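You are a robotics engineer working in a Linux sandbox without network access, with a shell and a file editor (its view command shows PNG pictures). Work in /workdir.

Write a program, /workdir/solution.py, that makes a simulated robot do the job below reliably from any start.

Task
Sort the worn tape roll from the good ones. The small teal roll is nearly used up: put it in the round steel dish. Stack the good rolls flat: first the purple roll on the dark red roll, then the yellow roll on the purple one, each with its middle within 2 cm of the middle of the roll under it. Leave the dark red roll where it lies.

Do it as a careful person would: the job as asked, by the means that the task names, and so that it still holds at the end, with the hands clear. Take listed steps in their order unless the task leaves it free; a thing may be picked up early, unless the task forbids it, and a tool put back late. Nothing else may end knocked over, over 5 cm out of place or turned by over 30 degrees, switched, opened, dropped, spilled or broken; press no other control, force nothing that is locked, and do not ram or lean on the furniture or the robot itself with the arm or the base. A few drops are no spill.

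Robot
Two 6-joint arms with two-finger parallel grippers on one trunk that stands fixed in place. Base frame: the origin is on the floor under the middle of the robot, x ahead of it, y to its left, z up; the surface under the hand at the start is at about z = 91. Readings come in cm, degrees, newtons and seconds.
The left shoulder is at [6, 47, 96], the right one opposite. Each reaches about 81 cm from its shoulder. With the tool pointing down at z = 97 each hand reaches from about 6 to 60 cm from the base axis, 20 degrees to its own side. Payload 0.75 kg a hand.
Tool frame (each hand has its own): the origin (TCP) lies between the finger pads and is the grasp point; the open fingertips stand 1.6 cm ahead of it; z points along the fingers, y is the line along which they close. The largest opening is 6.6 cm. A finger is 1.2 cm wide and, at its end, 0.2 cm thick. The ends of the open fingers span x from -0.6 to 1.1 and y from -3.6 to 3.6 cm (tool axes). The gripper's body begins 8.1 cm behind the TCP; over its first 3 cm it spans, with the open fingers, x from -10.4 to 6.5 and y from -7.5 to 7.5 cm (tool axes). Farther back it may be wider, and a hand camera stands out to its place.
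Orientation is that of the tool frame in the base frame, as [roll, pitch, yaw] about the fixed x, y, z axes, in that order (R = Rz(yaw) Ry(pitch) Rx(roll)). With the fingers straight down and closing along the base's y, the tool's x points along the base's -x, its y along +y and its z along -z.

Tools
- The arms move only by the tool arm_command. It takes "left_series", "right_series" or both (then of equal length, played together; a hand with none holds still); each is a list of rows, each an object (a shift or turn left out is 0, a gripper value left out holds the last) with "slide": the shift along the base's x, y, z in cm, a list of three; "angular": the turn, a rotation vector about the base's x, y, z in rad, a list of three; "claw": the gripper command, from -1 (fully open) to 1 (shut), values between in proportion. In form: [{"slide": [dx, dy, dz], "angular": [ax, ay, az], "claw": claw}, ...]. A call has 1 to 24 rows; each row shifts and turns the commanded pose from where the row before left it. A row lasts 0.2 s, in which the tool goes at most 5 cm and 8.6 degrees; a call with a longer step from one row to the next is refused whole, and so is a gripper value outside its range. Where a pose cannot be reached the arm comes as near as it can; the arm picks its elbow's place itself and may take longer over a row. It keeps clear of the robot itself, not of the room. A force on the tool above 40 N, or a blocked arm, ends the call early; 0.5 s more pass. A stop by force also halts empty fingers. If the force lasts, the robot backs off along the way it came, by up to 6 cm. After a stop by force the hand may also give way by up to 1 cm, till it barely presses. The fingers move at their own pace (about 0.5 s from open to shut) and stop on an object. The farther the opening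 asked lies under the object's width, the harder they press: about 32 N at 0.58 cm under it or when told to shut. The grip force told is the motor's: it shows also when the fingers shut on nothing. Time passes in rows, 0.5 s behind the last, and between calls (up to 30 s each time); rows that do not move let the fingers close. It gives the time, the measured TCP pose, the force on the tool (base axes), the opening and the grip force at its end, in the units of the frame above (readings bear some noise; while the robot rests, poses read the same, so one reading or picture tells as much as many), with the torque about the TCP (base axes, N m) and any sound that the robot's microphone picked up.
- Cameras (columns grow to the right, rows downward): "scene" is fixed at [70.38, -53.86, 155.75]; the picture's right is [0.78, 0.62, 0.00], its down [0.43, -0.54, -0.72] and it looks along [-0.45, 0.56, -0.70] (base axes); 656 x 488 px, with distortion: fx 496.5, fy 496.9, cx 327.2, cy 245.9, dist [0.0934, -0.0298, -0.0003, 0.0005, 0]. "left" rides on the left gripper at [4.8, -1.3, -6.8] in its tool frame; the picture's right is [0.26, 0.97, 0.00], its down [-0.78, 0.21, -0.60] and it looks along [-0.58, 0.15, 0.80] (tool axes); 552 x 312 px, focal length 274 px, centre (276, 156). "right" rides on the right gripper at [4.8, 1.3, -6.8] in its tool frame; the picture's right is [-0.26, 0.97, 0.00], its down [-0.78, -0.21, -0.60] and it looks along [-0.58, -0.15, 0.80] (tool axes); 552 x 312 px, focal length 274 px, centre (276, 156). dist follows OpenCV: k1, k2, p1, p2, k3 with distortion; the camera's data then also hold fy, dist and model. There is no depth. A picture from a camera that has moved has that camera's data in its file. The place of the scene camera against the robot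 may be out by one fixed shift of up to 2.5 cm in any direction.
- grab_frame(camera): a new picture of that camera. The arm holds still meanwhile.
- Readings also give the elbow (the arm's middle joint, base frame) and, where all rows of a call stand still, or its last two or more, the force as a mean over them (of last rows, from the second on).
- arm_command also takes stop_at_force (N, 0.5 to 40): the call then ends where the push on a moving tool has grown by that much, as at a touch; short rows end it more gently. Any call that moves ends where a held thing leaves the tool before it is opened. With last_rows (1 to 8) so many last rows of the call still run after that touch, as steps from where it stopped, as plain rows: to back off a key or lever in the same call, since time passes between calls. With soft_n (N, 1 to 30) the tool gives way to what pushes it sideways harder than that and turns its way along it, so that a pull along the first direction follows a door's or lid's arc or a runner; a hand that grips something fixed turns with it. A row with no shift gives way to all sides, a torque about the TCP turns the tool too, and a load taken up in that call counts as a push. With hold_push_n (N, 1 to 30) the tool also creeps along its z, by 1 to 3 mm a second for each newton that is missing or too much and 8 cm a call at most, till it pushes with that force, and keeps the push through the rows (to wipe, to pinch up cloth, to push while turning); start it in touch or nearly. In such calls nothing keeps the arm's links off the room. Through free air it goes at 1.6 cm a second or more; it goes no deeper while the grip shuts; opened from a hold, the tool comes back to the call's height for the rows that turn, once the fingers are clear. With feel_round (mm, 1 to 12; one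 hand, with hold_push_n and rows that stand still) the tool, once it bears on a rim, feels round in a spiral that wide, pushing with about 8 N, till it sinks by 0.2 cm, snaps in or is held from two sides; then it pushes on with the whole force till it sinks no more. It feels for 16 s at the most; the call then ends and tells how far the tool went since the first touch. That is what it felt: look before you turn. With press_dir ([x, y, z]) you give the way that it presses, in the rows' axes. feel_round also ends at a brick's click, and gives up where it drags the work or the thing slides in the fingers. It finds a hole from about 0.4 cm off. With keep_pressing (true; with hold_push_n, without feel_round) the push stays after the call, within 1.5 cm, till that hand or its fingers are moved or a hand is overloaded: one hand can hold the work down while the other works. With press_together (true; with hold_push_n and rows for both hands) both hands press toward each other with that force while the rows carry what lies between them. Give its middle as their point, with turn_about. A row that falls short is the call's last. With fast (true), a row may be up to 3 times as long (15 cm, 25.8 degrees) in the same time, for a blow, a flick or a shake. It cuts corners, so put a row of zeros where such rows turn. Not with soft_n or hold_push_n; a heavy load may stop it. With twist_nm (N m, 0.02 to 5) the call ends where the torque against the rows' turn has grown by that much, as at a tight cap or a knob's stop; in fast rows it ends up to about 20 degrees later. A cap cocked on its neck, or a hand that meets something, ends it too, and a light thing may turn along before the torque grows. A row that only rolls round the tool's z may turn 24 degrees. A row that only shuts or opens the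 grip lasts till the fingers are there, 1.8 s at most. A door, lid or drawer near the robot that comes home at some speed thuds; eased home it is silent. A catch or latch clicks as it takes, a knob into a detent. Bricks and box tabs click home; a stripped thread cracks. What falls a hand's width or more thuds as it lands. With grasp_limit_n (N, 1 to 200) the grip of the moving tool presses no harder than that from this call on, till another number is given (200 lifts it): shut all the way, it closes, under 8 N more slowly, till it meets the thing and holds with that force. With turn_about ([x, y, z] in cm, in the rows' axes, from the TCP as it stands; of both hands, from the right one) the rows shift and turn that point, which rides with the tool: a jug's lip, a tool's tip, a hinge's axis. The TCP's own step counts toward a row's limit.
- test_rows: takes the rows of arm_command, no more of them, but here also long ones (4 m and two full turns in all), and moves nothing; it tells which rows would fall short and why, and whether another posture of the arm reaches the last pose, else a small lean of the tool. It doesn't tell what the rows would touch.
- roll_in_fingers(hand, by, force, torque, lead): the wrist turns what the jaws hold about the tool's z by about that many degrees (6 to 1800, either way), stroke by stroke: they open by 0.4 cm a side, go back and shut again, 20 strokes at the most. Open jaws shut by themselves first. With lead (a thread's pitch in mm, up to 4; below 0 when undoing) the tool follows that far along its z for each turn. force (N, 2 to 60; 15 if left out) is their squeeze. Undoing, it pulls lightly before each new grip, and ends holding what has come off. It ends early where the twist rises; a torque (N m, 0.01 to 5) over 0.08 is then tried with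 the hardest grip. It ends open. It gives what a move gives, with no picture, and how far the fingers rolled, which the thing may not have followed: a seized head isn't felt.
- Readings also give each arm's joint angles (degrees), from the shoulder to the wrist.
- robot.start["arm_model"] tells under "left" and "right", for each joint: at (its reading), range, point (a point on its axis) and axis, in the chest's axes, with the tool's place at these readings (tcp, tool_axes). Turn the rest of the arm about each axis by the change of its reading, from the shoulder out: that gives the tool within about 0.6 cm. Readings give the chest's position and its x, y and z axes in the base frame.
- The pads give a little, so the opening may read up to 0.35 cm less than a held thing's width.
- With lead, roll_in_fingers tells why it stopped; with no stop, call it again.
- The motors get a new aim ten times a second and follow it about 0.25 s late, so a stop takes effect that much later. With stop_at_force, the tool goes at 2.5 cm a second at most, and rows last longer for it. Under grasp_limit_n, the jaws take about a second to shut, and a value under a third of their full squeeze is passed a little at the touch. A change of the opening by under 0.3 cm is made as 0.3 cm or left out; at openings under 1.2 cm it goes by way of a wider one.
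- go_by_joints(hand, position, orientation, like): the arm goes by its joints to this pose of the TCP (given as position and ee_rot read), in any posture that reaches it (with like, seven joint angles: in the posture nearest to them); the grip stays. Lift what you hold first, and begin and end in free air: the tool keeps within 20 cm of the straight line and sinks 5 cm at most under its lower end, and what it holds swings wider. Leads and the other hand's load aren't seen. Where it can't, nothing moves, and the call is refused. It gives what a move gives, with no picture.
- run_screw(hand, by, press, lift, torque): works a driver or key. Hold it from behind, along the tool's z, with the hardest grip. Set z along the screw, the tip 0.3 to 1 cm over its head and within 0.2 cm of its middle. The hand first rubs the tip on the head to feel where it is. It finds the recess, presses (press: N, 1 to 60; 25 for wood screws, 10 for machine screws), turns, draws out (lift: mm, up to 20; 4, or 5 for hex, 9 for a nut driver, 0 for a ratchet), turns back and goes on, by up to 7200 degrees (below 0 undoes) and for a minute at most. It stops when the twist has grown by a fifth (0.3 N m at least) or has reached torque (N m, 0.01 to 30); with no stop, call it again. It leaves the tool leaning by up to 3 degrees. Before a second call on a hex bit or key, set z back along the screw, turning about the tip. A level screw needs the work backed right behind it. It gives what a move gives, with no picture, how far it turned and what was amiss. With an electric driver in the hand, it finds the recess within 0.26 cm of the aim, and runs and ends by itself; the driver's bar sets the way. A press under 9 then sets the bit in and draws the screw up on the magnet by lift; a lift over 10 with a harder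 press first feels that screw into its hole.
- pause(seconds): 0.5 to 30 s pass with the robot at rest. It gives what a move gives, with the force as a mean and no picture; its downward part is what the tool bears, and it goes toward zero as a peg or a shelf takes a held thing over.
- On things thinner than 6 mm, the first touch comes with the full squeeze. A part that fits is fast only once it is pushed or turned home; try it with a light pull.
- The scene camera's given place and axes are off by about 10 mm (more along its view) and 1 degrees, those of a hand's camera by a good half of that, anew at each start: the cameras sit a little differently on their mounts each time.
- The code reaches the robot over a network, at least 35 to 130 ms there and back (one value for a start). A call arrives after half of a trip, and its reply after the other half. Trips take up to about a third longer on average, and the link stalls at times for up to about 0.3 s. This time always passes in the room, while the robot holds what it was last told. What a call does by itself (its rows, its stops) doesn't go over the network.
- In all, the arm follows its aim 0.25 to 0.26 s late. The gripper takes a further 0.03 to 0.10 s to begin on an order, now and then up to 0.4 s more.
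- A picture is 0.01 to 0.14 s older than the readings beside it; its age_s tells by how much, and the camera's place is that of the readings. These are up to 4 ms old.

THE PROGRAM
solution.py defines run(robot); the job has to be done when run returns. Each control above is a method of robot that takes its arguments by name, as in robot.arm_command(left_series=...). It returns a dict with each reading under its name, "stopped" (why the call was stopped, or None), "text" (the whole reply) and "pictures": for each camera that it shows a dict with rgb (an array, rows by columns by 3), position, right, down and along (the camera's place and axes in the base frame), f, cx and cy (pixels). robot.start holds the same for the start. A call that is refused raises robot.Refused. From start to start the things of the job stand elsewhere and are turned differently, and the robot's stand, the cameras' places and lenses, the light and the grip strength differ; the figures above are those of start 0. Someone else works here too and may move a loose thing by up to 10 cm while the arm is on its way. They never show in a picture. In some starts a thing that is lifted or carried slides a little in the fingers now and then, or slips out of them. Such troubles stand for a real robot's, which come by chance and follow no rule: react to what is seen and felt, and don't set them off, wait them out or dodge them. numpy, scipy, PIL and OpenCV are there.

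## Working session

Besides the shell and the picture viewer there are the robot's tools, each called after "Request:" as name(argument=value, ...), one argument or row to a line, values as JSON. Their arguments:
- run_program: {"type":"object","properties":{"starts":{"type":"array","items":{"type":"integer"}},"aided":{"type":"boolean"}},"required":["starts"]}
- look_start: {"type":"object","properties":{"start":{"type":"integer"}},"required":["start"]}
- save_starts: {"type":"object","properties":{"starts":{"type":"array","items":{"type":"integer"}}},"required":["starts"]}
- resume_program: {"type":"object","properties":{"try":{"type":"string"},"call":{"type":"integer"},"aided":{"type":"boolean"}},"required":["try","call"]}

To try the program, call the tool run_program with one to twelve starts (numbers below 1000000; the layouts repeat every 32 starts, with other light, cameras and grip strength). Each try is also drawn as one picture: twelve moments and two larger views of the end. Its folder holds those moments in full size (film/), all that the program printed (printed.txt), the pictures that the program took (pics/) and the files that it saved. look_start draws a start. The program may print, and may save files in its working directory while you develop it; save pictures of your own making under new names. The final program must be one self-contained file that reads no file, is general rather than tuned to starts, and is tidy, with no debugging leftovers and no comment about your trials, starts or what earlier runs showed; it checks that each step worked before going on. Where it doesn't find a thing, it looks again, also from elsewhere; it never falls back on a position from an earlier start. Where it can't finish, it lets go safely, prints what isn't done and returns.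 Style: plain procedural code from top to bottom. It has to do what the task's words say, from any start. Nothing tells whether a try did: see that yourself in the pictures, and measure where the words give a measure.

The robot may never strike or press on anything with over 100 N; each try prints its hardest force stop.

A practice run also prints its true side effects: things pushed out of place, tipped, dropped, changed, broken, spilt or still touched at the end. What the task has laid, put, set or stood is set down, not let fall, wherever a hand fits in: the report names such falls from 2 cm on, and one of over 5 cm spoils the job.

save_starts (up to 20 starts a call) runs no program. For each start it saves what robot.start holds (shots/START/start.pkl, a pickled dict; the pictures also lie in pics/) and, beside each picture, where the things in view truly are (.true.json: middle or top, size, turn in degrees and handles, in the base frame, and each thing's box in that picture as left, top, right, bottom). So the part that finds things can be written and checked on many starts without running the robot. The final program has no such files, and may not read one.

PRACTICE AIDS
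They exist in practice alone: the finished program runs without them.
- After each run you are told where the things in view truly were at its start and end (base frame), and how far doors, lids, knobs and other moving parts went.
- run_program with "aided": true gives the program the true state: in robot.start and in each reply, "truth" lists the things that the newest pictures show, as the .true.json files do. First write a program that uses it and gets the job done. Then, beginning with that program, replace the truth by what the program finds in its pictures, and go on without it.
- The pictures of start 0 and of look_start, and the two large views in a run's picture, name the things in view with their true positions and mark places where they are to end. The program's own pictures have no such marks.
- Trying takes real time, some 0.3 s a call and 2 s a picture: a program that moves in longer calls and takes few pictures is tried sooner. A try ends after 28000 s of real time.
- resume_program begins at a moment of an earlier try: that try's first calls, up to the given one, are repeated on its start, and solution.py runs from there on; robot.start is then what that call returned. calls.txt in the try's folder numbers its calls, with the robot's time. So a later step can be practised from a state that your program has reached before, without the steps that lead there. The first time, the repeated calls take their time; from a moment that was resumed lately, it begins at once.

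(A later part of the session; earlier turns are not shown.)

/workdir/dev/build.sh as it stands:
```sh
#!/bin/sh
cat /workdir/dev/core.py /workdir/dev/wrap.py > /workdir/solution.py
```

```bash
    noise = np.diag([(0.08 + across * np.linalg.norm(ray)) ** 2] * 3 + [tilt ** 2] * 2)
    noise[:3, :3] += along ** 2 * np.outer(ray, ray)
    return noise


def fit_roll(camera, maps, name, guess):
    """Fit the roll's pose from a guess. Gives the sighting, or None if too few edges confirm it."""
    pose, slack = np.array(guess, float), np.array([5, 5, 1.2, 4, 4])
    pixels_per_cm = camera["focus"][0] / max(np.linalg.norm(pose[:3] - camera["at"]), 6)
    for span in (1.0, 0.7, 0.4, 0.2, 0.1):
        reach = max(2.0, round(span * pixels_per_cm))
        edges = roll_edges(camera, maps, name, pose, reach)
        if edges["found"].sum() < 16:
            return None
        pose, covariance = solve(lambda x: np.r_[edge_errors(camera, name, x, edges), (x - guess) / slack],
                                 pose, max(1.0, reach / 5))
    good = np.zeros(len(edges["found"]), bool)
    good[edges["found"]] = np.abs(edge_errors(camera, name, pose, edges)) < 1 + 0.02 * pixels_per_cm
    votes, missing = good.sum(), (edges["in_view"] & ~good).sum()
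    if votes < 20 or missing > 1.2 * votes or np.hypot(*pose[3:]) > 60:
        return None
    return {"pose": pose, "noise": 4 * covariance + sight_noise(camera, pose, 0.004, 0.015, 1.5),
            "merit": votes - 0.7 * missing,
            "dbg": f"{votes}/{missing}",  # dev
            }


def plane_pixels(camera, z):
    return project(camera, np.stack([GRID_X, GRID_Y, np.full_like(GRID_X, z)], -1))


def band(inner, outer):
    """A ring on the search grid with the sum 1, and the direction of each of its cells."""
    span = np.arange(-int(outer / CELL) - 1, int(outer / CELL) + 2) * CELL
    x, y = np.meshgrid(span, span, indexing="ij")
    r = np.hypot(x, y)
    ring = np.clip(np.minimum(r - inner, outer - r) / CELL + 0.5, 0, 1)
    return (ring / ring.sum()).astype(np.float32), np.arctan2(y, x).astype(np.float32)


def band_mean(values, kernel):
    return cv2.filter2D(values, -1, kernel, borderType=cv2.BORDER_CONSTANT)


def roll_guesses(camera, maps, name):
    """The two places, at any height of a stack, that look most like a ring of this roll's colour."""
    outer, core = ROLLS[name]["outer"], ROLLS[name]["core"]
    tops = TABLE + HEIGHT * np.arange(1, 4)
    scores = np.zeros((len(tops), *GRID_X.shape))
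    for score, top in zip(scores, tops):
        pixels = plane_pixels(camera, top)
        tape, seen = sample(maps["tape"][name], pixels), 1 - sample(maps["hidden"][name], pixels, 1)
        for weight, inner_radius, outer_radius, least in ((1, core, outer, 0.5), (-1.5, -1, core - 0.3, 0.2),
                                                          (-0.6, outer + 0.3, outer + 1.5, 0.2)):
            kernel = band(inner_radius, outer_radius)[0]
            score += weight * band_mean(tape, kernel) / np.maximum(band_mean(seen, kernel), least)
    guesses = []
    for _ in range(2):
        level, i, j = np.unravel_index(scores.argmax(), scores.shape)
        if scores[level, i, j] > 0.15:
            guesses.append(np.array([GRID_X[i, j], GRID_Y[i, j], tops[level], 0, 0]))
        scores[:, np.hypot(GRID_X - GRID_X[i, j], GRID_Y - GRID_Y[i, j]) < outer] = 0
    return guesses


def find_roll(camera, maps, name, expected):
    """The best sighting of a roll, around its expected pose or anywhere else; or None."""
    if maps["tape"][name].sum() < 40:
        return None
    guesses = roll_guesses(camera, maps, name)
    if expected is not None:
        guesses += [expected + [x, y, 0, 0, 0] for x, y in ((0, 0), (1.3, 0), (-1.3, 0), (0, 1.3), (0, -1.3))]
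    fits = [fit for fit in (fit_roll(camera, maps, name, guess) for guess in guesses) if fit]
    return max(fits, key=lambda fit: fit["merit"], default=None)


def find_dish(camera, maps):
    """The sighting of the dish, where edges run along its rim and its floor; or None."""
    score = 0
    for radius, height in DISH_CIRCLES:
        pixels = plane_pixels(camera, TABLE + height)
        plane = cv2.GaussianBlur(sample(maps["light"], pixels), (0, 0), 0.6)
        grey = sample((maps["saturation"] < 0.3).astype(np.float32), pixels) > 0.5
        gx, gy = cv2.Scharr(plane, -1, 0, 1) / 32, cv2.Scharr(plane, -1, 1, 0) / 32
        weight = cv2.erode(grey.astype(np.float32), np.ones((3, 3))) / (gx * gx + gy * gy + 0.012 ** 2)
        kernel, angle = band(radius - 0.2, radius + 0.2)
        score = score + (band_mean((gx * gx - gy * gy) * weight, kernel * np.cos(2 * angle))
                         + band_mean(2 * gx * gy * weight, kernel * np.sin(2 * angle))) / len(DISH_CIRCLES)
    i, j = np.unravel_index(score.argmax(), score.shape)
    if score[i, j] < 0.22:
        return None
    pose = np.array([GRID_X[i, j], GRID_Y[i, j], TABLE + DISH_HEIGHT, 0, 0])
    return {"pose": pose, "noise": sight_noise(camera, pose, 0.01, 0.2, 90), "merit": 100 * float(score[i, j]),
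            "dbg": f"{score[i, j]:.2f}",  # dev
            }


# ---------------------------------------------------------------- the map of things

def hand_pose(world, hand):
    """Where the hand truly is: its reading, put right by what the cameras have shown."""
    (position, axes), error = world["read"][hand], world["error"][hand]
    return position + error[:3], turn(error[3:]) @ axes


def held_pose(world):
    position, axes = hand_pose(world, world["holder"])
    top, up = world["in_hand"]
    return roll_pose(position + axes @ top, axes @ up)


def note_hold(world, pose):
    position, axes = hand_pose(world, world["holder"])
    world["in_hand"] = axes.T @ (pose[:3] - position), axes.T @ tilt_matrix(pose)[:, 2]


def lying_on(world, base):
    """The pose of a roll that lies on the middle of the base."""
    pose = world["things"][base]
    return np.r_[pose[:2], (TABLE + DISH_FLOOR if base == "dish" else pose[2]) + HEIGHT, 0, 0]


def resting_height(world, name, pose):
    """The height of a thing's top if it lies flat there, on whatever was laid there before it."""
    earlier = world["order"][:world["order"].index(name)]
    tops = [lying_on(world, other)[2] for other, below in world["things"].items()
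            if other in earlier and apart(pose, below) < min(radius_of(other), 4.5)]
    return max(tops, default=TABLE + (DISH_HEIGHT if name == "dish" else HEIGHT))


def place_anew(world, name, pose, spread):
    slot, doubt = SLOTS[name], world["doubt"]
    doubt[slot], doubt[:, slot] = 0, 0
    doubt[slot, slot] = spread ** 2
    world["things"][name] = pose.copy()


def error_slopes(pose, pivot):
    """How a pose changes with the six errors of a frame that turns about the pivot."""
    slopes = np.eye(5, 6)
    slopes[:3, 3:] = np.radians(np.cross(np.eye(3), pose[:3] - pivot)).T
    return slopes


def absorb(world, surprise, slopes, noise, limit):
    """A Kalman step on the errors and the places. Tells whether the surprise was small enough for it."""
    doubt = world["doubt"]
    weight = np.linalg.inv(slopes @ doubt @ slopes.T + noise)
    trace("chi", world, surprise @ weight @ surprise)
    if surprise @ weight @ surprise > limit:
        return False
    gain = doubt @ slopes.T @ weight
    doubt -= gain @ slopes @ doubt
    change = gain @ surprise
    for source, error in world["error"].items():
        error += change[SLOTS[source]]
    for name, pose in world["things"].items():
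        pose[:2] += change[SLOTS[name]]
    return True


def enter(world, source, pivot, name, fit):
    """Enter a sighting in the map. A faint one may only confirm it. Tells whether it was believed."""
    things, holder, pose = world["things"], world["holder"], fit["pose"]
    slopes = np.zeros((5, len(world["doubt"])))
    slopes[:, SLOTS[source]] = -error_slopes(pose, pivot)
    if name == world["held"]:
        if source == holder:
            note_hold(world, pose)
            return True
        slopes[:, SLOTS[holder]] = error_slopes(pose, hand_pose(world, holder)[0])
        return absorb(world, pose - held_pose(world), slopes, 2 * fit["noise"], 20)
    slopes[[0, 1], SLOTS[name]] = 1
    flat = np.r_[pose[:2], resting_height(world, name, pose), 0, 0]
    if name in things:
        world["doubt"][SLOTS[name], SLOTS[name]] += 0.1 ** 2
        if absorb(world, pose - np.r_[things[name][:2], flat[2:]], slopes, fit["noise"], 12):
            things[name][2:] = flat[2:]
            return True
    if fit["merit"] < 30:
        return False
    place_anew(world, name, flat, 10)
    if not absorb(world, pose - flat, slopes, fit["noise"], 18):
        place_anew(world, name, pose, 1)
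    return True


def look(world, source, dish=False, picture=None):
    """Enter what one picture shows in the map. Gives the names of the things that it showed."""
    if picture is None:
        picture = world["robot"].grab_frame(camera=source)["pictures"][source]
    stated = camera_of(picture)
    if source == "scene":
        pivot = stated["at"] + stated["axes"][2] * (TABLE - stated["at"][2]) / stated["axes"][2, 2]
        maps = colour_maps(picture["rgb"])
    else:
        mount = world["mount"][source]
        axes = stated["axes"].T @ mount["axes"]
        pivot = stated["at"] - axes @ mount["at"]
        world["read"][source] = pivot, axes
        stated["at"] = stated["at"] + axes @ mount["shift"]
        maps = colour_maps(picture["rgb"], finger_mask(mount, world["opening"][source], picture["rgb"].shape[:2]))
    seen = set()
    for name in reversed(world["order"]):
        camera = corrected(stated, pivot, world["error"][source])
        if name == "dish":
            fit = find_dish(camera, maps) if dish else None
        else:
            fit = find_roll(camera, maps, name, held_pose(world) if name == world["held"] else world["things"].get(name))
        if fit and enter(world, source, pivot, name, fit):
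            seen.add(name)
        trace("fit", world, name, fit, name in seen)
    trace("look", world, source)
    return seen


# ---------------------------------------------------------------- moving the arms

def note(world, reply):
    """Take in the readings. The farther a hand has moved, the less is known of its errors."""
    for hand in SIDE:
        position = np.array(reply[hand + "_position"], float)
        axes = Rotation.from_euler("xyz", reply[hand + "_ee_rot"], degrees=True).as_matrix()
        before, before_axes = world["read"].get(hand, (position, axes))
        travel = np.linalg.norm(position - before) + 0.7 * np.linalg.norm(turn_vector(axes @ before_axes.T))
        slot, kept = SLOTS[hand], np.exp(-travel / 250)
        world["doubt"][slot] *= kept
        world["doubt"][:, slot] *= kept
        world["doubt"][slot, slot] += (1 - kept ** 2) * HAND_SPREAD ** 2
        world["read"][hand], world["opening"][hand] = (position, axes), reply[hand + "_opening"]


def command(world, series):
    """Play each hand's rows. Tells whether they ran to their end."""
    reply = world["robot"].arm_command(**{hand + "_series": rows for hand, rows in series.items()})
    note(world, reply)
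    if world["held"] and world["opening"][world["holder"]] < 0.5:
        raise Slipped
    return not reply["stopped"]


def hand_axes(world, hand, place, lean, skew=SKEWS[0]):
    """The hand's working orientation at a place, skewed off the arm's plane to keep the wrist in range."""
    way = place[:2] - world["shoulder"][hand][:2]
    heading = np.degrees(np.arctan2(way[1], way[0])) + SIDE[hand] * skew
    return turn(heading * UP) @ turn([0, -lean, 0]) @ np.diag([1.0, -1.0, -1.0])


def wrist_of(world, hand, position, axes):
    """Where the wrist reads, counted from the shoulder, with the hand at this pose."""
    error = world["error"][hand]
    return position - error[:3] - WRIST * turn(-error[3:]) @ axes[:, 2] - world["shoulder"][hand]


def spare_reach(world, hand, position, axes):
    return ARM_REACH - np.linalg.norm(wrist_of(world, hand, position, axes))


def drawn_in(world, hand, position, axes):
    """The position, drawn level towards the shoulder as far as the arm's reach demands."""
    wrist = wrist_of(world, hand, position, axes)
    share = np.sqrt(max(ARM_REACH ** 2 - wrist[2] ** 2, 0)) / np.hypot(*wrist[:2])
    return position - max(1 - share, 0) * np.r_[wrist[:2], 0]


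def gap_to(world, hand, position, axes):
    """The shift and the turn that take the hand to this pose."""
    now, now_axes = hand_pose(world, hand)
    return drawn_in(world, hand, position, axes) - now, turn_vector(axes @ now_axes.T)


def row(shift, spin=(0, 0, 0)):
    return {"slide": [float(value) for value in shift], "angular": np.radians(spin).tolist()}


def move(world, goals, tolerance, pace=4.0):
    """Move the hands smoothly to their poses, making up for the joints' give. Tells whether they arrived."""
    for attempt in range(5):
        gaps = {hand: gap_to(world, hand, *pose) for hand, pose in goals.items()}
        far = max(np.linalg.norm(shift) for shift, _ in gaps.values())
        wide = max(np.linalg.norm(spin) for _, spin in gaps.values())
        if attempt == 4 or (far < tolerance and wide < 1 + 2 * tolerance):
            return far < tolerance + 1
        count = int(np.ceil(max(far / pace, wide / 8))) + 2
        shares = np.minimum(np.minimum(np.arange(count), np.arange(count)[::-1]) + 1, 3.0)
        shares /= shares.sum()
        for first in range(0, count, 24):
            series = {hand: [row(share * shift, share * spin) for share in shares[first:first + 24]]
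                      for hand, (shift, spin) in gaps.items()}
            if not command(world, series):
                return False


def set_opening(world, hand, opening):
    if abs(world["opening"][hand] - opening) > 0.2:
        command(world, {hand: [{"claw": 1 - 2 * opening / FULL_OPENING}] * 2})


def rise(world, hand, height):
    """Lift the hand to that height, if it is lower."""
    position, axes = hand_pose(world, hand)
    if height > position[2]:
        move(world, {hand: (np.r_[position[:2], height], axes)}, 0.6, pace=1.5)


def descend(world, hand, position, axes, beyond=0.0):
    """Go down to the pose, and on by beyond, in short steps. Tells whether something held the hand up."""
    stalled = 0.0
    for _ in range(30):
        height = hand_pose(world, hand)[0][2]
        left = height - position[2]
        if left < 0.12 - beyond:
            return False
        step = float(np.clip(0.6 * left, 0.3, 1.0))
        shift, spin = gap_to(world, hand, np.r_[position[:2], height - step], axes)
        if left < 0.5 or stalled > 0.5:
            shift, spin = -step * UP, np.zeros(3)
        count = int(np.ceil(max(np.linalg.norm(shift) / 0.6, np.linalg.norm(spin) / 3)))
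        if count > 24 or not command(world, {hand: [row(shift / count, spin / count)] * count}):
            return True
        gone = height - hand_pose(world, hand)[0][2]
        stalled = stalled + step - max(gone, 0) if gone < 0.35 * step else 0.0
        trace("descend", world, hand, left, step, gone, stalled)
        if stalled > (0.5 if left < 0.4 else 1.3):
            command(world, {hand: [row(0.6 * stalled * UP)]})
            return True
    return True


def view_pose(world, hand, place, slant, height):
    """A pose from which the hand's camera sees the place above its fingers, about slant off the vertical."""
    way = place[:2] - world["shoulder"][hand][:2]
    options = []
    for angle in range(0, 67, 3):
        axes = hand_axes(world, hand, place, angle + 22)
        ray = hand_axes(world, hand, place, angle)[:, 2]
        position = place[:3] + height * ray / ray[2] - axes @ world["mount"][hand]["at"]
        cramped = max(18 - wrist_of(world, hand, position, axes)[:2] @ way / np.linalg.norm(way), 0)
        stretched = max(1.5 - spare_reach(world, hand, position, axes), 0)
        options.append((abs(angle - slant) + 10 * (cramped + stretched), position, axes))
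    return min(options, key=lambda option: option[0])[1:]


def park_pose(world, hand):
    shoulder = world["shoulder"][hand]
    position = np.array([shoulder[0] + 27, shoulder[1] + 10 * SIDE[hand], TABLE + 22])
    return position, hand_axes(world, hand, position, 25)


def go_high(world, goals):
    """Take the empty hands, well above the things, to these poses; a hand with none is parked."""
    for hand in SIDE:
        rise(world, hand, TABLE + 10)
    move(world, {hand: goals.get(hand) or park_pose(world, hand) for hand in SIDE}, 2.5)


def go_and_look(world, hand, place, slant, height, dish=False):
    go_high(world, {hand: view_pose(world, hand, place, slant, height)})
    set_opening(world, hand, FULL_OPENING)
    return look(world, hand, dish)


def nearer_hand(world, place):
    return min(SIDE, key=lambda hand: apart(place, world["shoulder"][hand]))


def search(world, name):
    """Find a thing that is not where it was: with the scene camera, then with both hands' cameras."""
    trace("search", world, name)
    go_high(world, {})
    last = world["things"].pop(name, None)
    if name in look(world, "scene", name == "dish"):
        return
    places = [] if last is None else [(hand, last[:3]) for hand in SIDE]
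    for x in (38, 52, 28):
        for y in (-8, -30, 8, 30):
            place = np.array([x, y, TABLE + HEIGHT])
            places.append((nearer_hand(world, place), place))
    for hand, place in places:
        if name in go_and_look(world, hand, place, 24, 30, name == "dish"):
            return
    raise GiveUp(f"the {name} one is nowhere to be seen")


# ---------------------------------------------------------------- choosing a grip

def grip_pose(world, hand, name, pose, lean, skew=SKEWS[0]):
    """The hand's pose with the roll's wall between its fingers, on the side nearer the robot."""
    tilt = tilt_matrix(pose)
    upright = tilt @ hand_axes(world, hand, pose, 0, skew)
    axes = tilt_matrix(pose, 12) @ hand_axes(world, hand, pose, lean, skew)
    depth = 1.8 - 0.025 * (lean - LEANS[0])
    ahead = 0.55 * depth * np.tan(np.radians(lean + 19))
    tip = pose[:3] + upright @ [ahead, SIDE[hand] * (wall_of(name) / 2 - radius_of(name)), depth]
    tip[2] = max(tip[2], TABLE + 0.4 + 2.2 * abs(axes[2, 1]))
    return tip - axes @ FINGERTIP, axes


def room_at(world, place, name):
    """The distance from a place to the nearest thing other than this one."""
    return min(apart(place, pose) - radius_of(other) for other, pose in world["things"].items() if other != name)


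def best_grip(world, name, start, goal, hands=tuple(SIDE)):
    """The grip that takes the roll from start to goal with little lean and room for the outer finger."""
    options = []
    for hand in hands:
        for skew in SKEWS:
            heading = hand_axes(world, hand, start, 0, skew)
            if skew != SKEWS[0] and heading[0, 0] < -0.4:
                continue
            finger = start[:3] - SIDE[hand] * (radius_of(name) + 1.4) * heading[:, 1]
            room = room_at(world, finger, name) if start[2] < TABLE + 1.4 * HEIGHT else 9
            for lean in LEANS:
                poses = grip_pose(world, hand, name, start, lean, skew), grip_pose(world, hand, name, goal, lean)
                spare = min(spare_reach(world, hand, *pose) for pose in poses)
                if spare > 0.3:
                    cost = lean + 0.3 * skew + 6 * max(2.5 - spare, 0) + 15 * np.clip(1 - room, 0, 2)
                    options.append({"cost": cost, "hand": hand, "skew": skew, "lean": lean})
                if spare > 2.5:
                    break
    return min(options, key=lambda option: option["cost"], default=None)


def free_spot(world, name, start, goal, hands=tuple(SIDE)):
    """A clear place on the bench, among the things, from which the roll can go on to the goal."""
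    options = []
    for x in np.arange(20, 62, 2.0):
        for y in np.arange(-36, 36, 2.0):
            spot = np.array([x, y, TABLE + HEIGHT, 0, 0])
            room = room_at(world, spot, name) - radius_of(name)
            if room > 1 and cv2.pointPolygonTest(world["bench"], (x, y), False) >= 0:
                grips = best_grip(world, name, start, spot, hands), best_grip(world, name, spot, goal)
                if all(grips):
                    cost = grips[0]["cost"] + grips[1]["cost"] + 0.3 * apart(spot, goal) - 8 * min(room, 3)
                    options.append((cost, spot))
    return min(options, key=lambda option: option[0], default=(0, None))[1]


# ---------------------------------------------------------------- taking and setting down

def open_width(name):
    return wall_of(name) + 2.7


def pick(world, name, grip):
    """Close in on the roll under the hand's camera and pinch its wall. Tells whether it is held."""
    hand, things = grip["hand"], world["things"]

    def target():
        return grip_pose(world, hand, name, things[name], grip["lean"], grip["skew"])

    set_opening(world, hand, open_width(name))
    for _ in range(3):
        position, axes = target()
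        move(world, {hand: (position + 4 * UP, axes)}, 0.5, pace=2.5)
        if name not in look(world, hand):
            return False
        change = np.linalg.norm(target()[0] - position)
        if change > 2.5:
            return False
        if change < 0.7:
            break
    descend(world, hand, *target())
    if name not in look(world, hand):
        return False
    off = target()[0] - hand_pose(world, hand)[0]
    trace("grip off", world, off)
    if np.hypot(*off[:2]) > 0.9 or off[2] < -0.7:
        return False
    set_opening(world, hand, 0)
    world["order"].remove(name)
    world["order"].append(name)
    world.update(held=name, holder=hand, lean=grip["lean"])
    note_hold(world, things.pop(name))
    return True


def let_go(world):
    """Open just far enough to free the wall, and draw the fingers out upwards."""
    hand, name = world["holder"], world["held"]
    place_anew(world, name, held_pose(world), 1.5)
    world["held"] = None
    set_opening(world, hand, open_width(name))
    rise(world, hand, hand_pose(world, hand)[0][2] + 5)


def carrying_pose(world, goal):
    """The hand's pose that puts the held roll level at the goal, as far as the hand may tilt."""
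    top, up = world["in_hand"]
    axes = hand_axes(world, world["holder"], goal, world["lean"])
    axes = tilt_matrix(roll_pose(top, axes @ up), 12).T @ axes
    sag = radius_of(world["held"]) * np.hypot(*(axes @ up)[:2])
    return goal[:3] + sag * UP - axes @ top, axes


def clear_height(world, start, goal):
    """The height of the held roll's top at which it passes over everything between start and goal."""
    way = start[:2] + np.linspace(0, 1, 12)[:, None] * (goal[:2] - start[:2])
    tops = [pose[2] for name, pose in world["things"].items()
            if np.linalg.norm(way - pose[:2], axis=1).min() < radius_of(name) + 8]
    return max(tops + [goal[2] - HEIGHT, TABLE + 1]) + HEIGHT + 1.8


def carry(world, goal):
    """Lift the roll and bring it over the goal, curving away from the back of the bench."""
    hand, start = world["holder"], held_pose(world)
    height = clear_height(world, start, goal)
    rise(world, hand, hand_pose(world, hand)[0][2] + height - start[2])
    look(world, hand)
    if apart(start, goal) > 10:
        middle = (start + goal) / 2
        middle[0] -= np.clip(middle[0] - world["bench"][:, 0, 0].mean(), -2, 2)
        move(world, {hand: carrying_pose(world, np.r_[middle[:2], height])}, 2.0, pace=2.5)
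    return move(world, {hand: carrying_pose(world, np.r_[goal[:2], height])}, 0.6, pace=2.5)


def lower(world, goal):
    """Lower the held roll till it is borne. Tells whether that happened at the goal's height."""
    hand = world["holder"]
    borne = descend(world, hand, *carrying_pose(world, goal), beyond=1.0)
    look(world, hand)
    trace("lowered", world, borne, held_pose(world) - goal)
    return borne and abs(held_pose(world)[2] - goal[2]) < 1.0


def aim_at(world, base):
    """Where to lay the held roll on its base; in the dish, room is left for the outer finger."""
    goal = lying_on(world, base)
    if base == "dish":
        goal[:3] += 0.7 * SIDE[world["holder"]] * hand_axes(world, world["holder"], goal, 0)[:, 1]
    return goal


def set_on(world, base):
    """Set the held roll on its base, which the other hand checks first. Tells whether that worked."""
    hand, watcher = world["holder"], OTHER[world["holder"]]
    for _ in range(4):
        goal = aim_at(world, base)
        if spare_reach(world, hand, *carrying_pose(world, goal)) < -0.7 or not carry(world, goal):
            return False
        set_opening(world, watcher, FULL_OPENING)
        move(world, {watcher: view_pose(world, watcher, goal, 42, 24)}, 2.5)
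        look(world, hand)
        if base not in look(world, watcher, base == "dish"):
            look(world, "scene", base == "dish")
        trace("aim", world, aim_at(world, base) - goal)
        if apart(aim_at(world, base), goal) < 2:
            return lower(world, aim_at(world, base))
        move(world, {watcher: park_pose(world, watcher)}, 2.5)
    return False


def set_on_bench(world, spot):
    """Set the held roll down on a clear spot of the bench."""
    watcher = OTHER[world["holder"]]
    move(world, {watcher: park_pose(world, watcher)}, 2.5)
    carry(world, spot)
    lower(world, spot)


# ---------------------------------------------------------------- the job

def on_top_of(world, name):
    """The rolls that lie or lean on this one, the topmost first."""
    things, later = world["things"], world["order"][:world["order"].index(name):-1]
    return [other for other in later if other in things and things[other][2] > TABLE + 1.3 * HEIGHT
            and apart(things[other], things[name]) < radius_of(other) + radius_of(name) - 1]


def in_place(world, name, base, tolerance):
    things = world["things"]
    if name not in things or base not in things or name in world["fallen"]:
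        return False
    goal = lying_on(world, base)
    return (apart(things[name], goal) < tolerance and abs(things[name][2] - goal[2]) < 1.0
            and np.hypot(*things[name][3:]) < 10)


def steps_left(world):
    return [(name, base) for name, base, tolerance in STEPS if not in_place(world, name, base, tolerance)]


def inspect(world, name, base):
    """Look at a roll on its base from both hands' sides, so that the map shows how it lies."""
    seen = set()
    for hand in (OTHER[world["holder"]], world["holder"]):
        seen |= go_and_look(world, hand, lying_on(world, base), 42, 24, base == "dish")
    if name not in seen:
        search(world, name)


def locate(world, hand, name):
    """Measure a thing's place from above with the hand that is to work there. Tells whether it was there."""
    if name in go_and_look(world, hand, world["things"][name], 12, 27 if name == "dish" else 20, name == "dish"):
        return True
    if name == "dish" or not on_top_of(world, name):
        search(world, name)
        return False
    return True


def move_roll(world, name, base):
    """One attempt to bring the roll onto its base, or else to the bench, from where it can go on."""
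    things = world["things"]
    in_the_way = [other for thing in (name, base) if thing != "dish" for other in on_top_of(world, thing)
                  if other != name]
    name, direct = (in_the_way[0], False) if in_the_way else (name, True)
    grip = best_grip(world, name, things[name], lying_on(world, base))
    hand = grip["hand"] if grip else nearer_hand(world, things[name])
    if direct and grip and not locate(world, hand, base) or not locate(world, hand, name):
        return
    start, goal = things[name].copy(), lying_on(world, base)
    grip = best_grip(world, name, start, goal)
    if not (direct and grip):
        direct, goal = False, free_spot(world, name, start, goal, (hand,))
        if goal is None:
            raise GiveUp(f"the {name} roll cannot be brought within reach of its place")
    grip = best_grip(world, name, start, goal, (hand,))
    trace("plan", world, name, base, direct, grip, goal)
    if not grip or not pick(world, name, grip):
        return
    world["fallen"].discard(name)
    if direct and set_on(world, base):
        let_go(world)
        look(world, hand)
        inspect(world, name, base)
        return
    if direct:
        goal = free_spot(world, name, start, start, (hand,))
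    set_on_bench(world, start if goal is None else goal)
    let_go(world)


def start_world(robot):
    """Calibrate the hands' cameras on their fingers, and map what the first pictures show."""
    start = robot.start
    spread = np.r_[SCENE_SPREAD, HAND_SPREAD, HAND_SPREAD, np.zeros(2 * len(THINGS))]
    world = {"robot": robot, "things": {}, "order": list(THINGS), "fallen": set(), "held": None, "holder": "right",
             "read": {}, "opening": {}, "mount": {}, "shoulder": {}, "doubt": np.diag(spread ** 2),
             "error": {source: np.zeros(6) for source in ("scene", *SIDE)}}
    note(world, start)
    look(world, "scene", True, start["pictures"]["scene"])
    for hand in SIDE:
        world["shoulder"][hand] = np.add(start["chest position"], start["arm_model"][hand]["point"][1])
        (position, axes), picture = world["read"][hand], start["pictures"][hand]
        mount = camera_of(picture)
        mount["at"], mount["axes"] = (mount["at"] - position) @ axes, mount["axes"] @ axes
        mount["shift"] = mount_shift(mount, colour_maps(picture["rgb"]))
        trace("mount", world, hand, mount["shift"])
        world["mount"][hand] = mount
        look(world, hand, False, picture)
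    return world


def find_all(world):
    for name in THINGS:
        if name not in world["things"]:
            search(world, name)


def work(world):
    """Do the first step that the map shows undone, again and again, till a last look shows all done."""
    go_high(world, {})
    find_all(world)
    world["bench"] = cv2.convexHull(np.float32([pose[:2] for pose in world["things"].values()]))
    for _ in range(ATTEMPTS):
        try:
            if not steps_left(world):
                inspect(world, *STEPS[0][:2])
                inspect(world, *STEPS[-1][:2])
                if not steps_left(world):
                    return
            move_roll(world, *steps_left(world)[0])
        except Slipped:
            print(f"The {world['held']} roll slipped out of the fingers.")
            world["fallen"].add(world["held"])
            let_go(world)
            world["robot"].pause(seconds=2)
    raise GiveUp("too many attempts have failed")


def run(robot):
    world = start_world(robot)
    try:
        work(world)
    except (GiveUp, robot.Refused) as reason:
        print(f"Stopping: {reason}.")
    go_high(world, {})
    for name, base in steps_left(world):
        print(f"Not done: the {name} roll does not lie " + ("in the dish." if base == "dish" else f"on the {base} one."))
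EOF
cat > dev/wrap.py <<'EOF'


# ======== development wrapper
import pickle as _pk, time as _tm, traceback as _tb
_LOG = []
_NAMES = {6.7: 'teal', 7.8: 'yellow', 8.3: 'purple', 9.2: 'red'}
_TRUTH = {}
_T = [0.0, None, 0]
_PARTS, _CHI, _DESC = [], [], []
def _named(things):
    out = {}
    for x in things or []:
        if x['name'] == 'tape roll':
            out[_NAMES[min(_NAMES, key=lambda d: abs(d - max(x['size'])))]] = x
        elif 'dish' in x['name']:
            out['dish'] = x
    return out
def _f(v):
    if isinstance(v, np.ndarray): return '[' + ' '.join(f'{a:.1f}' for a in v.ravel()) + ']'
    if isinstance(v, (float, np.floating)): return f'{v:.2f}'
    if isinstance(v, dict): return '{' + ' '.join(f'{k}={_f(a)}' for k, a in v.items()) + '}'
    return str(v)
_OUT = []
def _say(*a):
    if _DESC:
        _OUT.append('      descend ' + ' '.join(_DESC)); _DESC.clear()
    _OUT.append(f"{_T[0]:.0f}s #{len(_LOG)} " + ' '.join(map(str, a)))
def trace(kind, world, *args):
    if kind == 'chi':
        _CHI.append(f'{args[0]:.0f}')
    elif kind == 'descend':
        _DESC.append(f"{args[1]:.1f}>{args[3]:.2f}f{_T[1][args[0] + '_wrist_force'][2]:.0f}")
    elif kind == 'fit':
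        n, fit, ok = args
        if fit: _PARTS.append((n, fit, ok, ','.join(_CHI)))
        _CHI.clear()
    elif kind == 'look':
        parts = []
        for n, fit, ok, chi in _PARTS:
            p = fit['pose']; q = p if not ok else held_pose(world) if n == world['held'] else world['things'][n]
            s = f"{n}{'*' if n == world['held'] else ''}{'' if ok else '(no)'} {fit['dbg']} x{chi}"
            s += f" ({q[0]:.1f},{q[1]:.1f},{q[2]:.1f}" + (f";{q[3]:.0f},{q[4]:.0f})" if q[3] or q[4] else f"|{p[2]-q[2]:.1f},{p[3]:.0f},{p[4]:.0f})")
            if n in _TRUTH:
                t = _TRUTH[n]; d = q[:3] - t['centre'] - np.array([0, 0, 2.1 if n == 'dish' else 1.2])
                s += f" d({d[0]:.1f},{d[1]:.1f},{d[2]:.1f})" + (f" T{t['tilt']}" if t['tilt'] else '')
            parts.append(s)
        _PARTS.clear()
        _say(f"p{_T[2]} {args[0]} e{_f(world['error'][args[0]])}", '  '.join(parts))
    else:
        _say(kind, *[_f(a) for a in args], 'open', list(world['opening'].values()))
def _light(rep):
    rep = dict(rep)
    if rep.get('pictures'): rep['pictures'] = {c: {k: v for k, v in p.items() if k != 'rgb'} for c, p in rep['pictures'].items()}
    return rep
def _see(things):
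    for n, t in _named(things).items():
        if n in _TRUTH and _HELD[0] != n and np.linalg.norm(np.subtract(t['centre'], _TRUTH[n]['centre'])) > 0.6:
            _say('TRUTH', n, 'moved', _TRUTH[n]['centre'], '->', t['centre'], 'tilt', t['tilt'])
        _TRUTH[n] = t
_HELD = [None]
_let_go, _pick = let_go, pick
def pick(world, name, grip):
    ok = _pick(world, name, grip)
    if ok: _HELD[0] = name
    _say('pick', name, ok, 'open', list(world['opening'].values()))
    return ok
def let_go(world):
    _HELD[0] = None
    _say('let go', world['held'], 'open', list(world['opening'].values()))
    _let_go(world)
class _Proxy:
    def __init__(self, robot):
        self.r = robot; self.start = robot.start; self.Refused = robot.Refused
        _see(self.start.get('truth'))
    def __getattr__(self, name):
        def call(**kw):
            rep = getattr(self.r, name)(**kw)
            _LOG.append((name, kw, _light(rep))); _T[0] = rep.get('time', _T[0])
            if name == 'grab_frame': _T[2] += 1
            else: _T[1] = rep
            if rep.get('truth'): _see(rep['truth'])
            if rep.get('stopped'): _say('STOP', rep['stopped'])
            extra = [k for k in rep if any(w in k for w in ('sound', 'short', 'heard', 'hear'))]
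            if extra: _say('NOTE', {k: rep[k] for k in extra})
            return rep
        return call
_run = run
def run(robot):
    t = _tm.process_time()
    try:
        _run(_Proxy(robot))
    except Exception:
        _say(_tb.format_exc()); print(_tb.format_exc())
    _say('cpu', round(_tm.process_time() - t, 1))
    if not getattr(robot, 'replay', False):
        open('trace.txt', 'w').write('\n'.join(_OUT) + '\n')
        _pk.dump((_light(robot.start), _LOG), open('log.pkl', 'wb'))
    print('picks', sum(' pick ' in l for l in _OUT), 'searches', sum(' search ' in l for l in _OUT), 'moved', sum('TRUTH' in l for l in _OUT), 'stops', sum('STOP' in l for l in _OUT), 'notes', sum('NOTE' in l for l in _OUT))
EOF
dev/build.sh
cat > dev/t_start.py <<'EOF'
import sys; sys.path.insert(0,'/workdir')
from common import *
import solution as S, time
class R: pass
quiet=len(sys.argv)<2
for s in (range(32) if quiet else map(int,sys.argv[1:])):
    r=R(); r.start=load(s); T=truth(s); S._TRUTH.update(T); S._OUT.clear(); t=time.time()
    w=S.start_world(r)
    import re
    print(s,'%.1fs'%(time.time()-t),' '.join(f"{k}:{S.apart(w['things'][k],T[k]['centre']):.1f}{'' if not w['things'][k][3] else '!'}" if k in w['things'] else k+':NONE' for k in ('teal','purple','yellow','red','dish')),'| scene',' '.join(a[0]+b+':'+c for a,b,c in re.findall(r'(teal|purple|yellow|red|dish)(\(no\))? (\S+)',S._OUT[0])))
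    if not quiet: print('\n'.join(S._OUT))
EOF
cd dev && python3 t_start.py
```

```text
0 1.5s teal:0.6 purple:0.6 yellow:0.7 red:0.6 dish:0.7 | scene t:119/16 y:111/29 p:109/4 r:135/0 d:0.70
1 1.7s teal:0.4 purple:0.2 yellow:0.4 red:0.5 dish:0.2 | scene t:84/21 y(no):62/70 p:105/13 r:88/13 d:0.65
2 1.7s teal:0.9 purple:0.7 yellow:0.7 red:0.9 dish:2.2 | scene t:128/12 y:137/0 p:123/0 r:125/6 d:0.70
3 1.6s teal:0.7 purple:0.6 yellow:0.7 red:0.7 dish:0.7 | scene y:121/18 r:90/33 d:0.67
4 1.2s teal:0.7 purple:0.4 yellow:0.7 red:0.7 dish:0.9 | scene t:125/12 y:137/4 p:123/11 r:130/11 d:0.84
5 1.5s teal:0.2 purple:0.2 yellow:0.0 red:0.4 dish:0.4 | scene t:134/0 y:130/3 p:126/4 r:113/1 d:0.69
6 1.7s teal:0.3 purple:0.4 yellow:0.5 red:0.4 dish:0.2 | scene t:132/0 y:137/4 p:126/4 r:128/1 d:0.67
7 1.3s teal:0.3 purple:0.3 yellow:0.4 red:0.1 dish:0.2 | scene t:135/2 y:117/6 p:133/3 r:139/3 d:0.72
8 1.6s teal:0.7 purple:0.6 yellow:0.7 red:0.8 dish:1.0 | scene t:127/2 y:120/11 p:125/12 r:111/22 d:0.82
9 1.7s teal:0.4 purple:0.6 yellow:0.8 red:0.6 dish:0.7 | scene y:129/13 p:99/42 r:95/33 d:0.55
10 1.6s teal:0.7 purple:0.7 yellow:1.0 red:0.6 dish:0.8 | scene t:125/11 y:141/2 p:132/7 r:134/2 d:0.61
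11 1.7s teal:0.0 purple:0.1 yellow:0.1 red:0.1 dish:0.2 | scene t:121/8 y:76/62 p:109/20 r:98/40 d:0.60
12 1.5s teal:0.7 purple:NONE yellow:0.3 red:0.4 dish:0.5 | scene t:111/16 y:112/13 r:90/47 d:0.75
13 1.6s teal:0.6 purple:0.6 yellow:0.4 red:0.5 dish:0.8 | scene t:135/0 y:132/10 p:129/1 r:129/4 d:0.65
14 1.4s teal:0.2 purple:0.2 yellow:0.1 red:0.3 dish:0.2 | scene t:144/0 y:143/0 p:144/0 r:144/0 d:0.49
15 1.3s teal:0.4 purple:0.2 yellow:0.4 red:0.3 dish:0.2 | scene t:109/19 r:77/47 d:0.69
16 1.6s teal:0.6 purple:0.4 yellow:0.2 red:NONE dish:1.0 | scene y:94/24 p:127/15 r(no):57/68 d:0.86
17 1.7s teal:0.8 purple:0.6 yellow:0.6 red:0.7 dish:1.1 | scene t:104/17 y:93/37 p(no):63/59 r:93/27 d:0.74
18 1.6s teal:0.7 purple:0.6 yellow:0.6 red:0.8 dish:1.0 | scene t:101/25 y:101/27 r:74/47 d:0.66
19 1.6s teal:0.3 purple:0.2 yellow:0.2 red:0.1 dish:0.4 | scene t:108/30 y:112/20 p:129/11 r:114/10 d:0.86
20 1.4s teal:1.2 purple:1.2 yellow:1.2 red:1.8 dish:4.0 | scene t:98/20 d:0.61
21 1.6s teal:0.5 purple:0.4 yellow:0.5 red:0.4 dish:0.5 | scene t:106/13 y:112/14 p:119/5 r:115/11 d:0.66
22 1.8s teal:0.4 purple:0.4 yellow:0.7 red:0.5 dish:0.8 | scene t:128/6 y:119/23 p:128/1 r:130/1 d:0.63
23 1.8s teal:0.3 purple:0.2 yellow:0.3 red:0.2 dish:0.3 | scene t:81/49 y:106/28 p:119/9 r:110/23 d:0.54
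24 1.8s teal:0.3 purple:0.2 yellow:0.4 red:0.5 dish:0.8 | scene t:125/8 y:116/14 p:123/15 r:109/22 d:0.85
25 1.6s teal:1.1 purple:0.4 yellow:0.4 red:0.7 dish:1.0 | scene t:103/26 y:124/14 p:127/9 r:122/16 d:0.74
26 1.5s teal:1.0 purple:0.4 yellow:0.2 red:0.5 dish:0.8 | scene t:104/17 y:120/18 p:84/7 r:124/0 d:0.44
27 1.7s teal:0.6 purple:0.6 yellow:0.8 red:0.8 dish:1.1 | scene t:122/6 y:114/21 p:126/3 r:117/2 d:0.67
28 1.5s teal:0.2 purple:0.2 yellow:0.3 red:0.2 dish:0.4 | scene t:116/21 y:140/3 p:133/6 r:131/8 d:0.55
29 1.7s teal:0.3 purple:0.2 yellow:0.2 red:0.3 dish:0.6 | scene t:132/1 y:132/6 p:122/2 r:127/1 d:0.69
30 1.6s teal:1.0 purple:0.9 yellow:0.9 red:1.0 dish:1.2 | scene t:121/15 y:133/4 p:131/9 r:99/30 d:0.54
31 1.8s teal:0.7 purple:0.7 yellow:0.8 red:0.9 dish:1.0 | scene t:128/2 y:97/25 p:126/4 r:94/33 d:0.68
```

Request:
run_program(
  starts=[0,1,2],
  aided=true,
)

```text
start 0: the program ran to its end; ended at 164 s after 138 calls; force stops 0; side effects: none; picture: runs/006_start0/film.png
truly, at the start (base frame, cm): tape roll middle [29.2, -2.2, 92.2], turned -90.0 degrees; steel parts dish middle [39.7, 16.9, 93.1], turned -47.0 degrees; tape roll middle [38.3, -19.2, 92.2], turned -12.0 degrees; tape roll middle [44.9, -5.4, 92.2], turned 6.0 degrees; tape roll middle [43.1, -31.4, 92.2], turned -104.0 degrees; 19 mm wrench middle [36.7, -34.6, 91.4], turned -46.0 degrees; 13 mm wrench middle [32.7, -38.9, 91.4], turned -68.0 degrees; tool box lid middle [62.7, -38.6, 101.1], turned to -0.0 degrees (shut 0.0, open 105.0); sanding block middle [65.5, -37.0, 103.5], turned -66.0 degrees; tool box middle [62.8, -38.5, 95.6], turned -68.0 degrees; work lamp middle [39.3, -60.8, 96.4], turned -66.0 degrees; drill bit case lid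 middle [64.5, -3.5, 103.2], turned to -0.0 degrees (shut 0.0, open 105.0); second drawer middle [46.1, -3.9, 75.7], slid to 0.0 (shut 0.0, open 42.0); drill bit case middle [64.5, -3.5, 96.9], turned -88.0 degrees; basket middle [64.5, -3.5, 96.2], turned -88.0 degrees
truly, at the end (base frame, cm): tape roll middle [40.5, 16.2, 93.6], turned -72.0 degrees; steel parts dish middle [39.7, 16.9, 93.1], turned -47.0 degrees; tape roll middle [45.1, -5.2, 94.6], turned 0.0 degrees; tape roll middle [44.9, -5.4, 92.2], turned 6.0 degrees; tape roll middle [45.2, -4.8, 97.0], turned -70.0 degrees; 13 mm wrench middle [32.7, -38.9, 91.4], turned -68.0 degrees; 19 mm wrench middle [36.7, -34.6, 91.4], turned -46.0 degrees; work lamp middle [39.3, -60.8, 96.4], turned -66.0 degrees; tool box lid middle [62.7, -38.6, 101.1], turned to -0.0 degrees (shut 0.0, open 105.0); sanding block middle [65.5, -37.0, 103.5], turned -66.0 degrees; tool box middle [62.8, -38.5, 95.6], turned -68.0 degrees
truly, parts that move: tool box lid turns from 0 (shut) to 105 (open) degrees: -0 at the start, -0 to -0 on the way, -0 at the end; drill bit case lid turns from 0 (shut) to 105 (open) degrees: -0 at the start, -0 to -0 on the way, -0 at the end; second drawer slides from 0 (shut) to 420 (open) mm: 0 at the start, 0 to 0 on the way, 0 at the end; first drawer slides from 0 (shut) to 420 (open) mm: 0 at the start, 0 to 0 on the way, 0 at the end
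picks 3 searches 0 moved 0 stops 0 notes 0

start 1: the program ran to its end; ended at 167 s after 137 calls; force stops 0; side effects: none; picture: runs/006_start1/film.png
truly, at the start (base frame, cm): tape roll middle [30.1, -0.9, 92.2], turned 126.0 degrees; steel parts dish middle [38.8, 15.1, 93.1], turned 8.0 degrees; tape roll middle [30.3, -14.2, 92.2], turned 60.0 degrees; tape roll middle [45.6, -3.5, 92.2], turned 173.0 degrees; tape roll middle [46.0, -22.0, 92.2], turned -90.0 degrees; 19 mm wrench middle [36.7, -34.5, 91.4], turned -46.0 degrees; 13 mm wrench middle [32.7, -38.9, 91.4], turned -68.0 degrees; drill bit case lid middle [64.5, -3.5, 103.2], turned to -0.0 degrees (shut 0.0, open 105.0); second drawer middle [46.1, -3.9, 75.7], slid to 0.0 (shut 0.0, open 42.0); drill bit case middle [64.5, -3.5, 96.9], turned -88.0 degrees; basket middle [64.5, -3.5, 96.2], turned -88.0 degrees
truly, at the end (base frame, cm): tape roll middle [39.9, 15.1, 93.6], turned 139.0 degrees; steel parts dish middle [38.8, 15.1, 93.1], turned 8.0 degrees; tape roll middle [46.1, -3.1, 94.6], turned 64.0 degrees; tape roll middle [45.6, -3.5, 92.2], turned 173.0 degrees; tape roll middle [46.6, -2.9, 97.0], turned -75.0 degrees; 13 mm wrench middle [32.7, -38.9, 91.4], turned -68.0 degrees; 19 mm wrench middle [36.7, -34.5, 91.4], turned -46.0 degrees; tool box lid middle [62.7, -38.5, 101.1], turned to -0.0 degrees (shut 0.0, open 105.0); work lamp middle [39.3, -60.8, 96.4], turned -66.0 degrees
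truly, parts that move: drill bit case lid turns from 0 (shut) to 105 (open) degrees: -0 at the start, -0 to -0 on the way, -0 at the end; second drawer slides from 0 (shut) to 420 (open) mm: 0 at the start, 0 to 0 on the way, 0 at the end; tool box lid turns from 0 (shut) to 105 (open) degrees: -0 at the start, -0 to -0 on the way, -0 at the end; first drawer slides from 0 (shut) to 420 (open) mm: 0 at the start, 0 to 0 on the way, 0 at the end
picks 3 searches 0 moved 0 stops 0 notes 0

start 2: the program ran to its end; ended at 172 s after 138 calls; force stops 0; side effects: none; picture: runs/006_start2/film.png
truly, at the start (base frame, cm): tape roll middle [29.7, 0.7, 92.2], turned 25.0 degrees; steel parts dish middle [43.6, 26.4, 93.1], turned -12.0 degrees; tape roll middle [33.4, -15.3, 92.2], turned -105.0 degrees; tape roll middle [45.0, -8.0, 92.2], turned -90.0 degrees; tape roll middle [45.0, -24.6, 92.2], turned -175.0 degrees; 19 mm wrench middle [36.7, -34.5, 91.4], turned -46.0 degrees; 13 mm wrench middle [32.7, -38.9, 91.4], turned -68.0 degrees; second drawer middle [46.1, -3.9, 75.7], slid to 0.0 (shut 0.0, open 42.0); drill bit case lid middle [64.5, -3.5, 103.2], turned to -0.0 degrees (shut 0.0, open 105.0); drill bit case middle [64.5, -3.5, 96.9], turned -88.0 degrees; basket middle [64.5, -3.5, 96.2], turned -88.0 degrees
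truly, at the end (base frame, cm): tape roll middle [44.6, 27.2, 93.6], turned 56.0 degrees; steel parts dish middle [43.6, 26.4, 93.1], turned -12.0 degrees; tape roll middle [45.3, -8.0, 94.6], turned -108.0 degrees; tape roll middle [45.0, -8.0, 92.2], turned -90.0 degrees; tape roll middle [45.4, -7.8, 97.0], turned -158.0 degrees; 13 mm wrench middle [32.7, -38.9, 91.4], turned -68.0 degrees; 19 mm wrench middle [36.7, -34.5, 91.4], turned -46.0 degrees; lamp button middle [40.3, -63.5, 99.9], slid to -0.0 (shut 0.0, open 0.2); work lamp middle [39.3, -60.8, 96.4], turned -66.0 degrees; tool box lid middle [62.7, -38.5, 101.1], turned to -0.0 degrees (shut 0.0, open 105.0); sanding block middle [65.5, -37.0, 103.5], turned -66.0 degrees; tool box middle [62.8, -38.5, 95.6], turned -68.0 degrees; 22 mm wrench middle [43.6, -75.2, 92.9], turned -16.0 degrees
truly, parts that move: second drawer slides from 0 (shut) to 420 (open) mm: 0 at the start, 0 to 0 on the way, 0 at the end; drill bit case lid turns from 0 (shut) to 105 (open) degrees: -0 at the start, -0 to -0 on the way, -0 at the end; lamp button slides from 0 (shut) to 2 (open) mm: -0 at the start, -0 to -0 on the way, -0 at the end; tool box lid turns from 0 (shut) to 105 (open) degrees: -0 at the start, -0 to -0 on the way, -0 at the end; first drawer slides from 0 (shut) to 420 (open) mm: 0 at the start, 0 to 0 on the way, 0 at the end
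picks 3 searches 0 moved 0 stops 0 notes 0
```

```bash
cd /workdir && ls runs/006_start0; cut -c1-330 runs/006_start0/trace.txt
```

```text
calls.txt
film
film.png
pics
printed.txt
solution.pycut: runs/006_start0/trace.txt: No such file or directory
```

View /workdir/runs/006_start1/film.png

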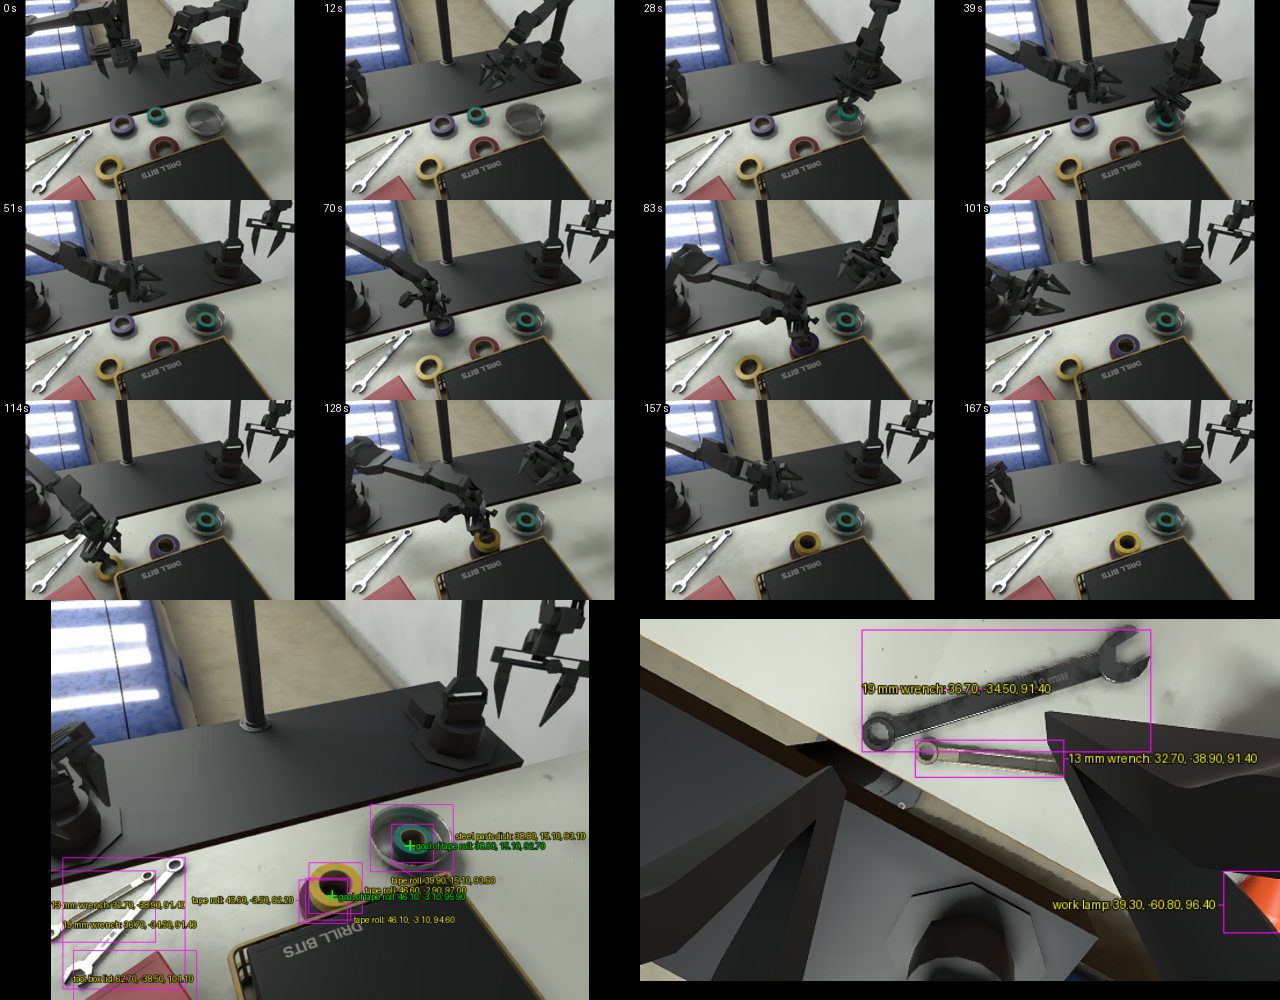

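```bash
cd /workdir && sed -i "s/if not getattr(robot, 'replay', False):/if not globals().get('_REPLAY'):/" dev/wrap.py && dev/build.sh
```

```text
(no output)
```

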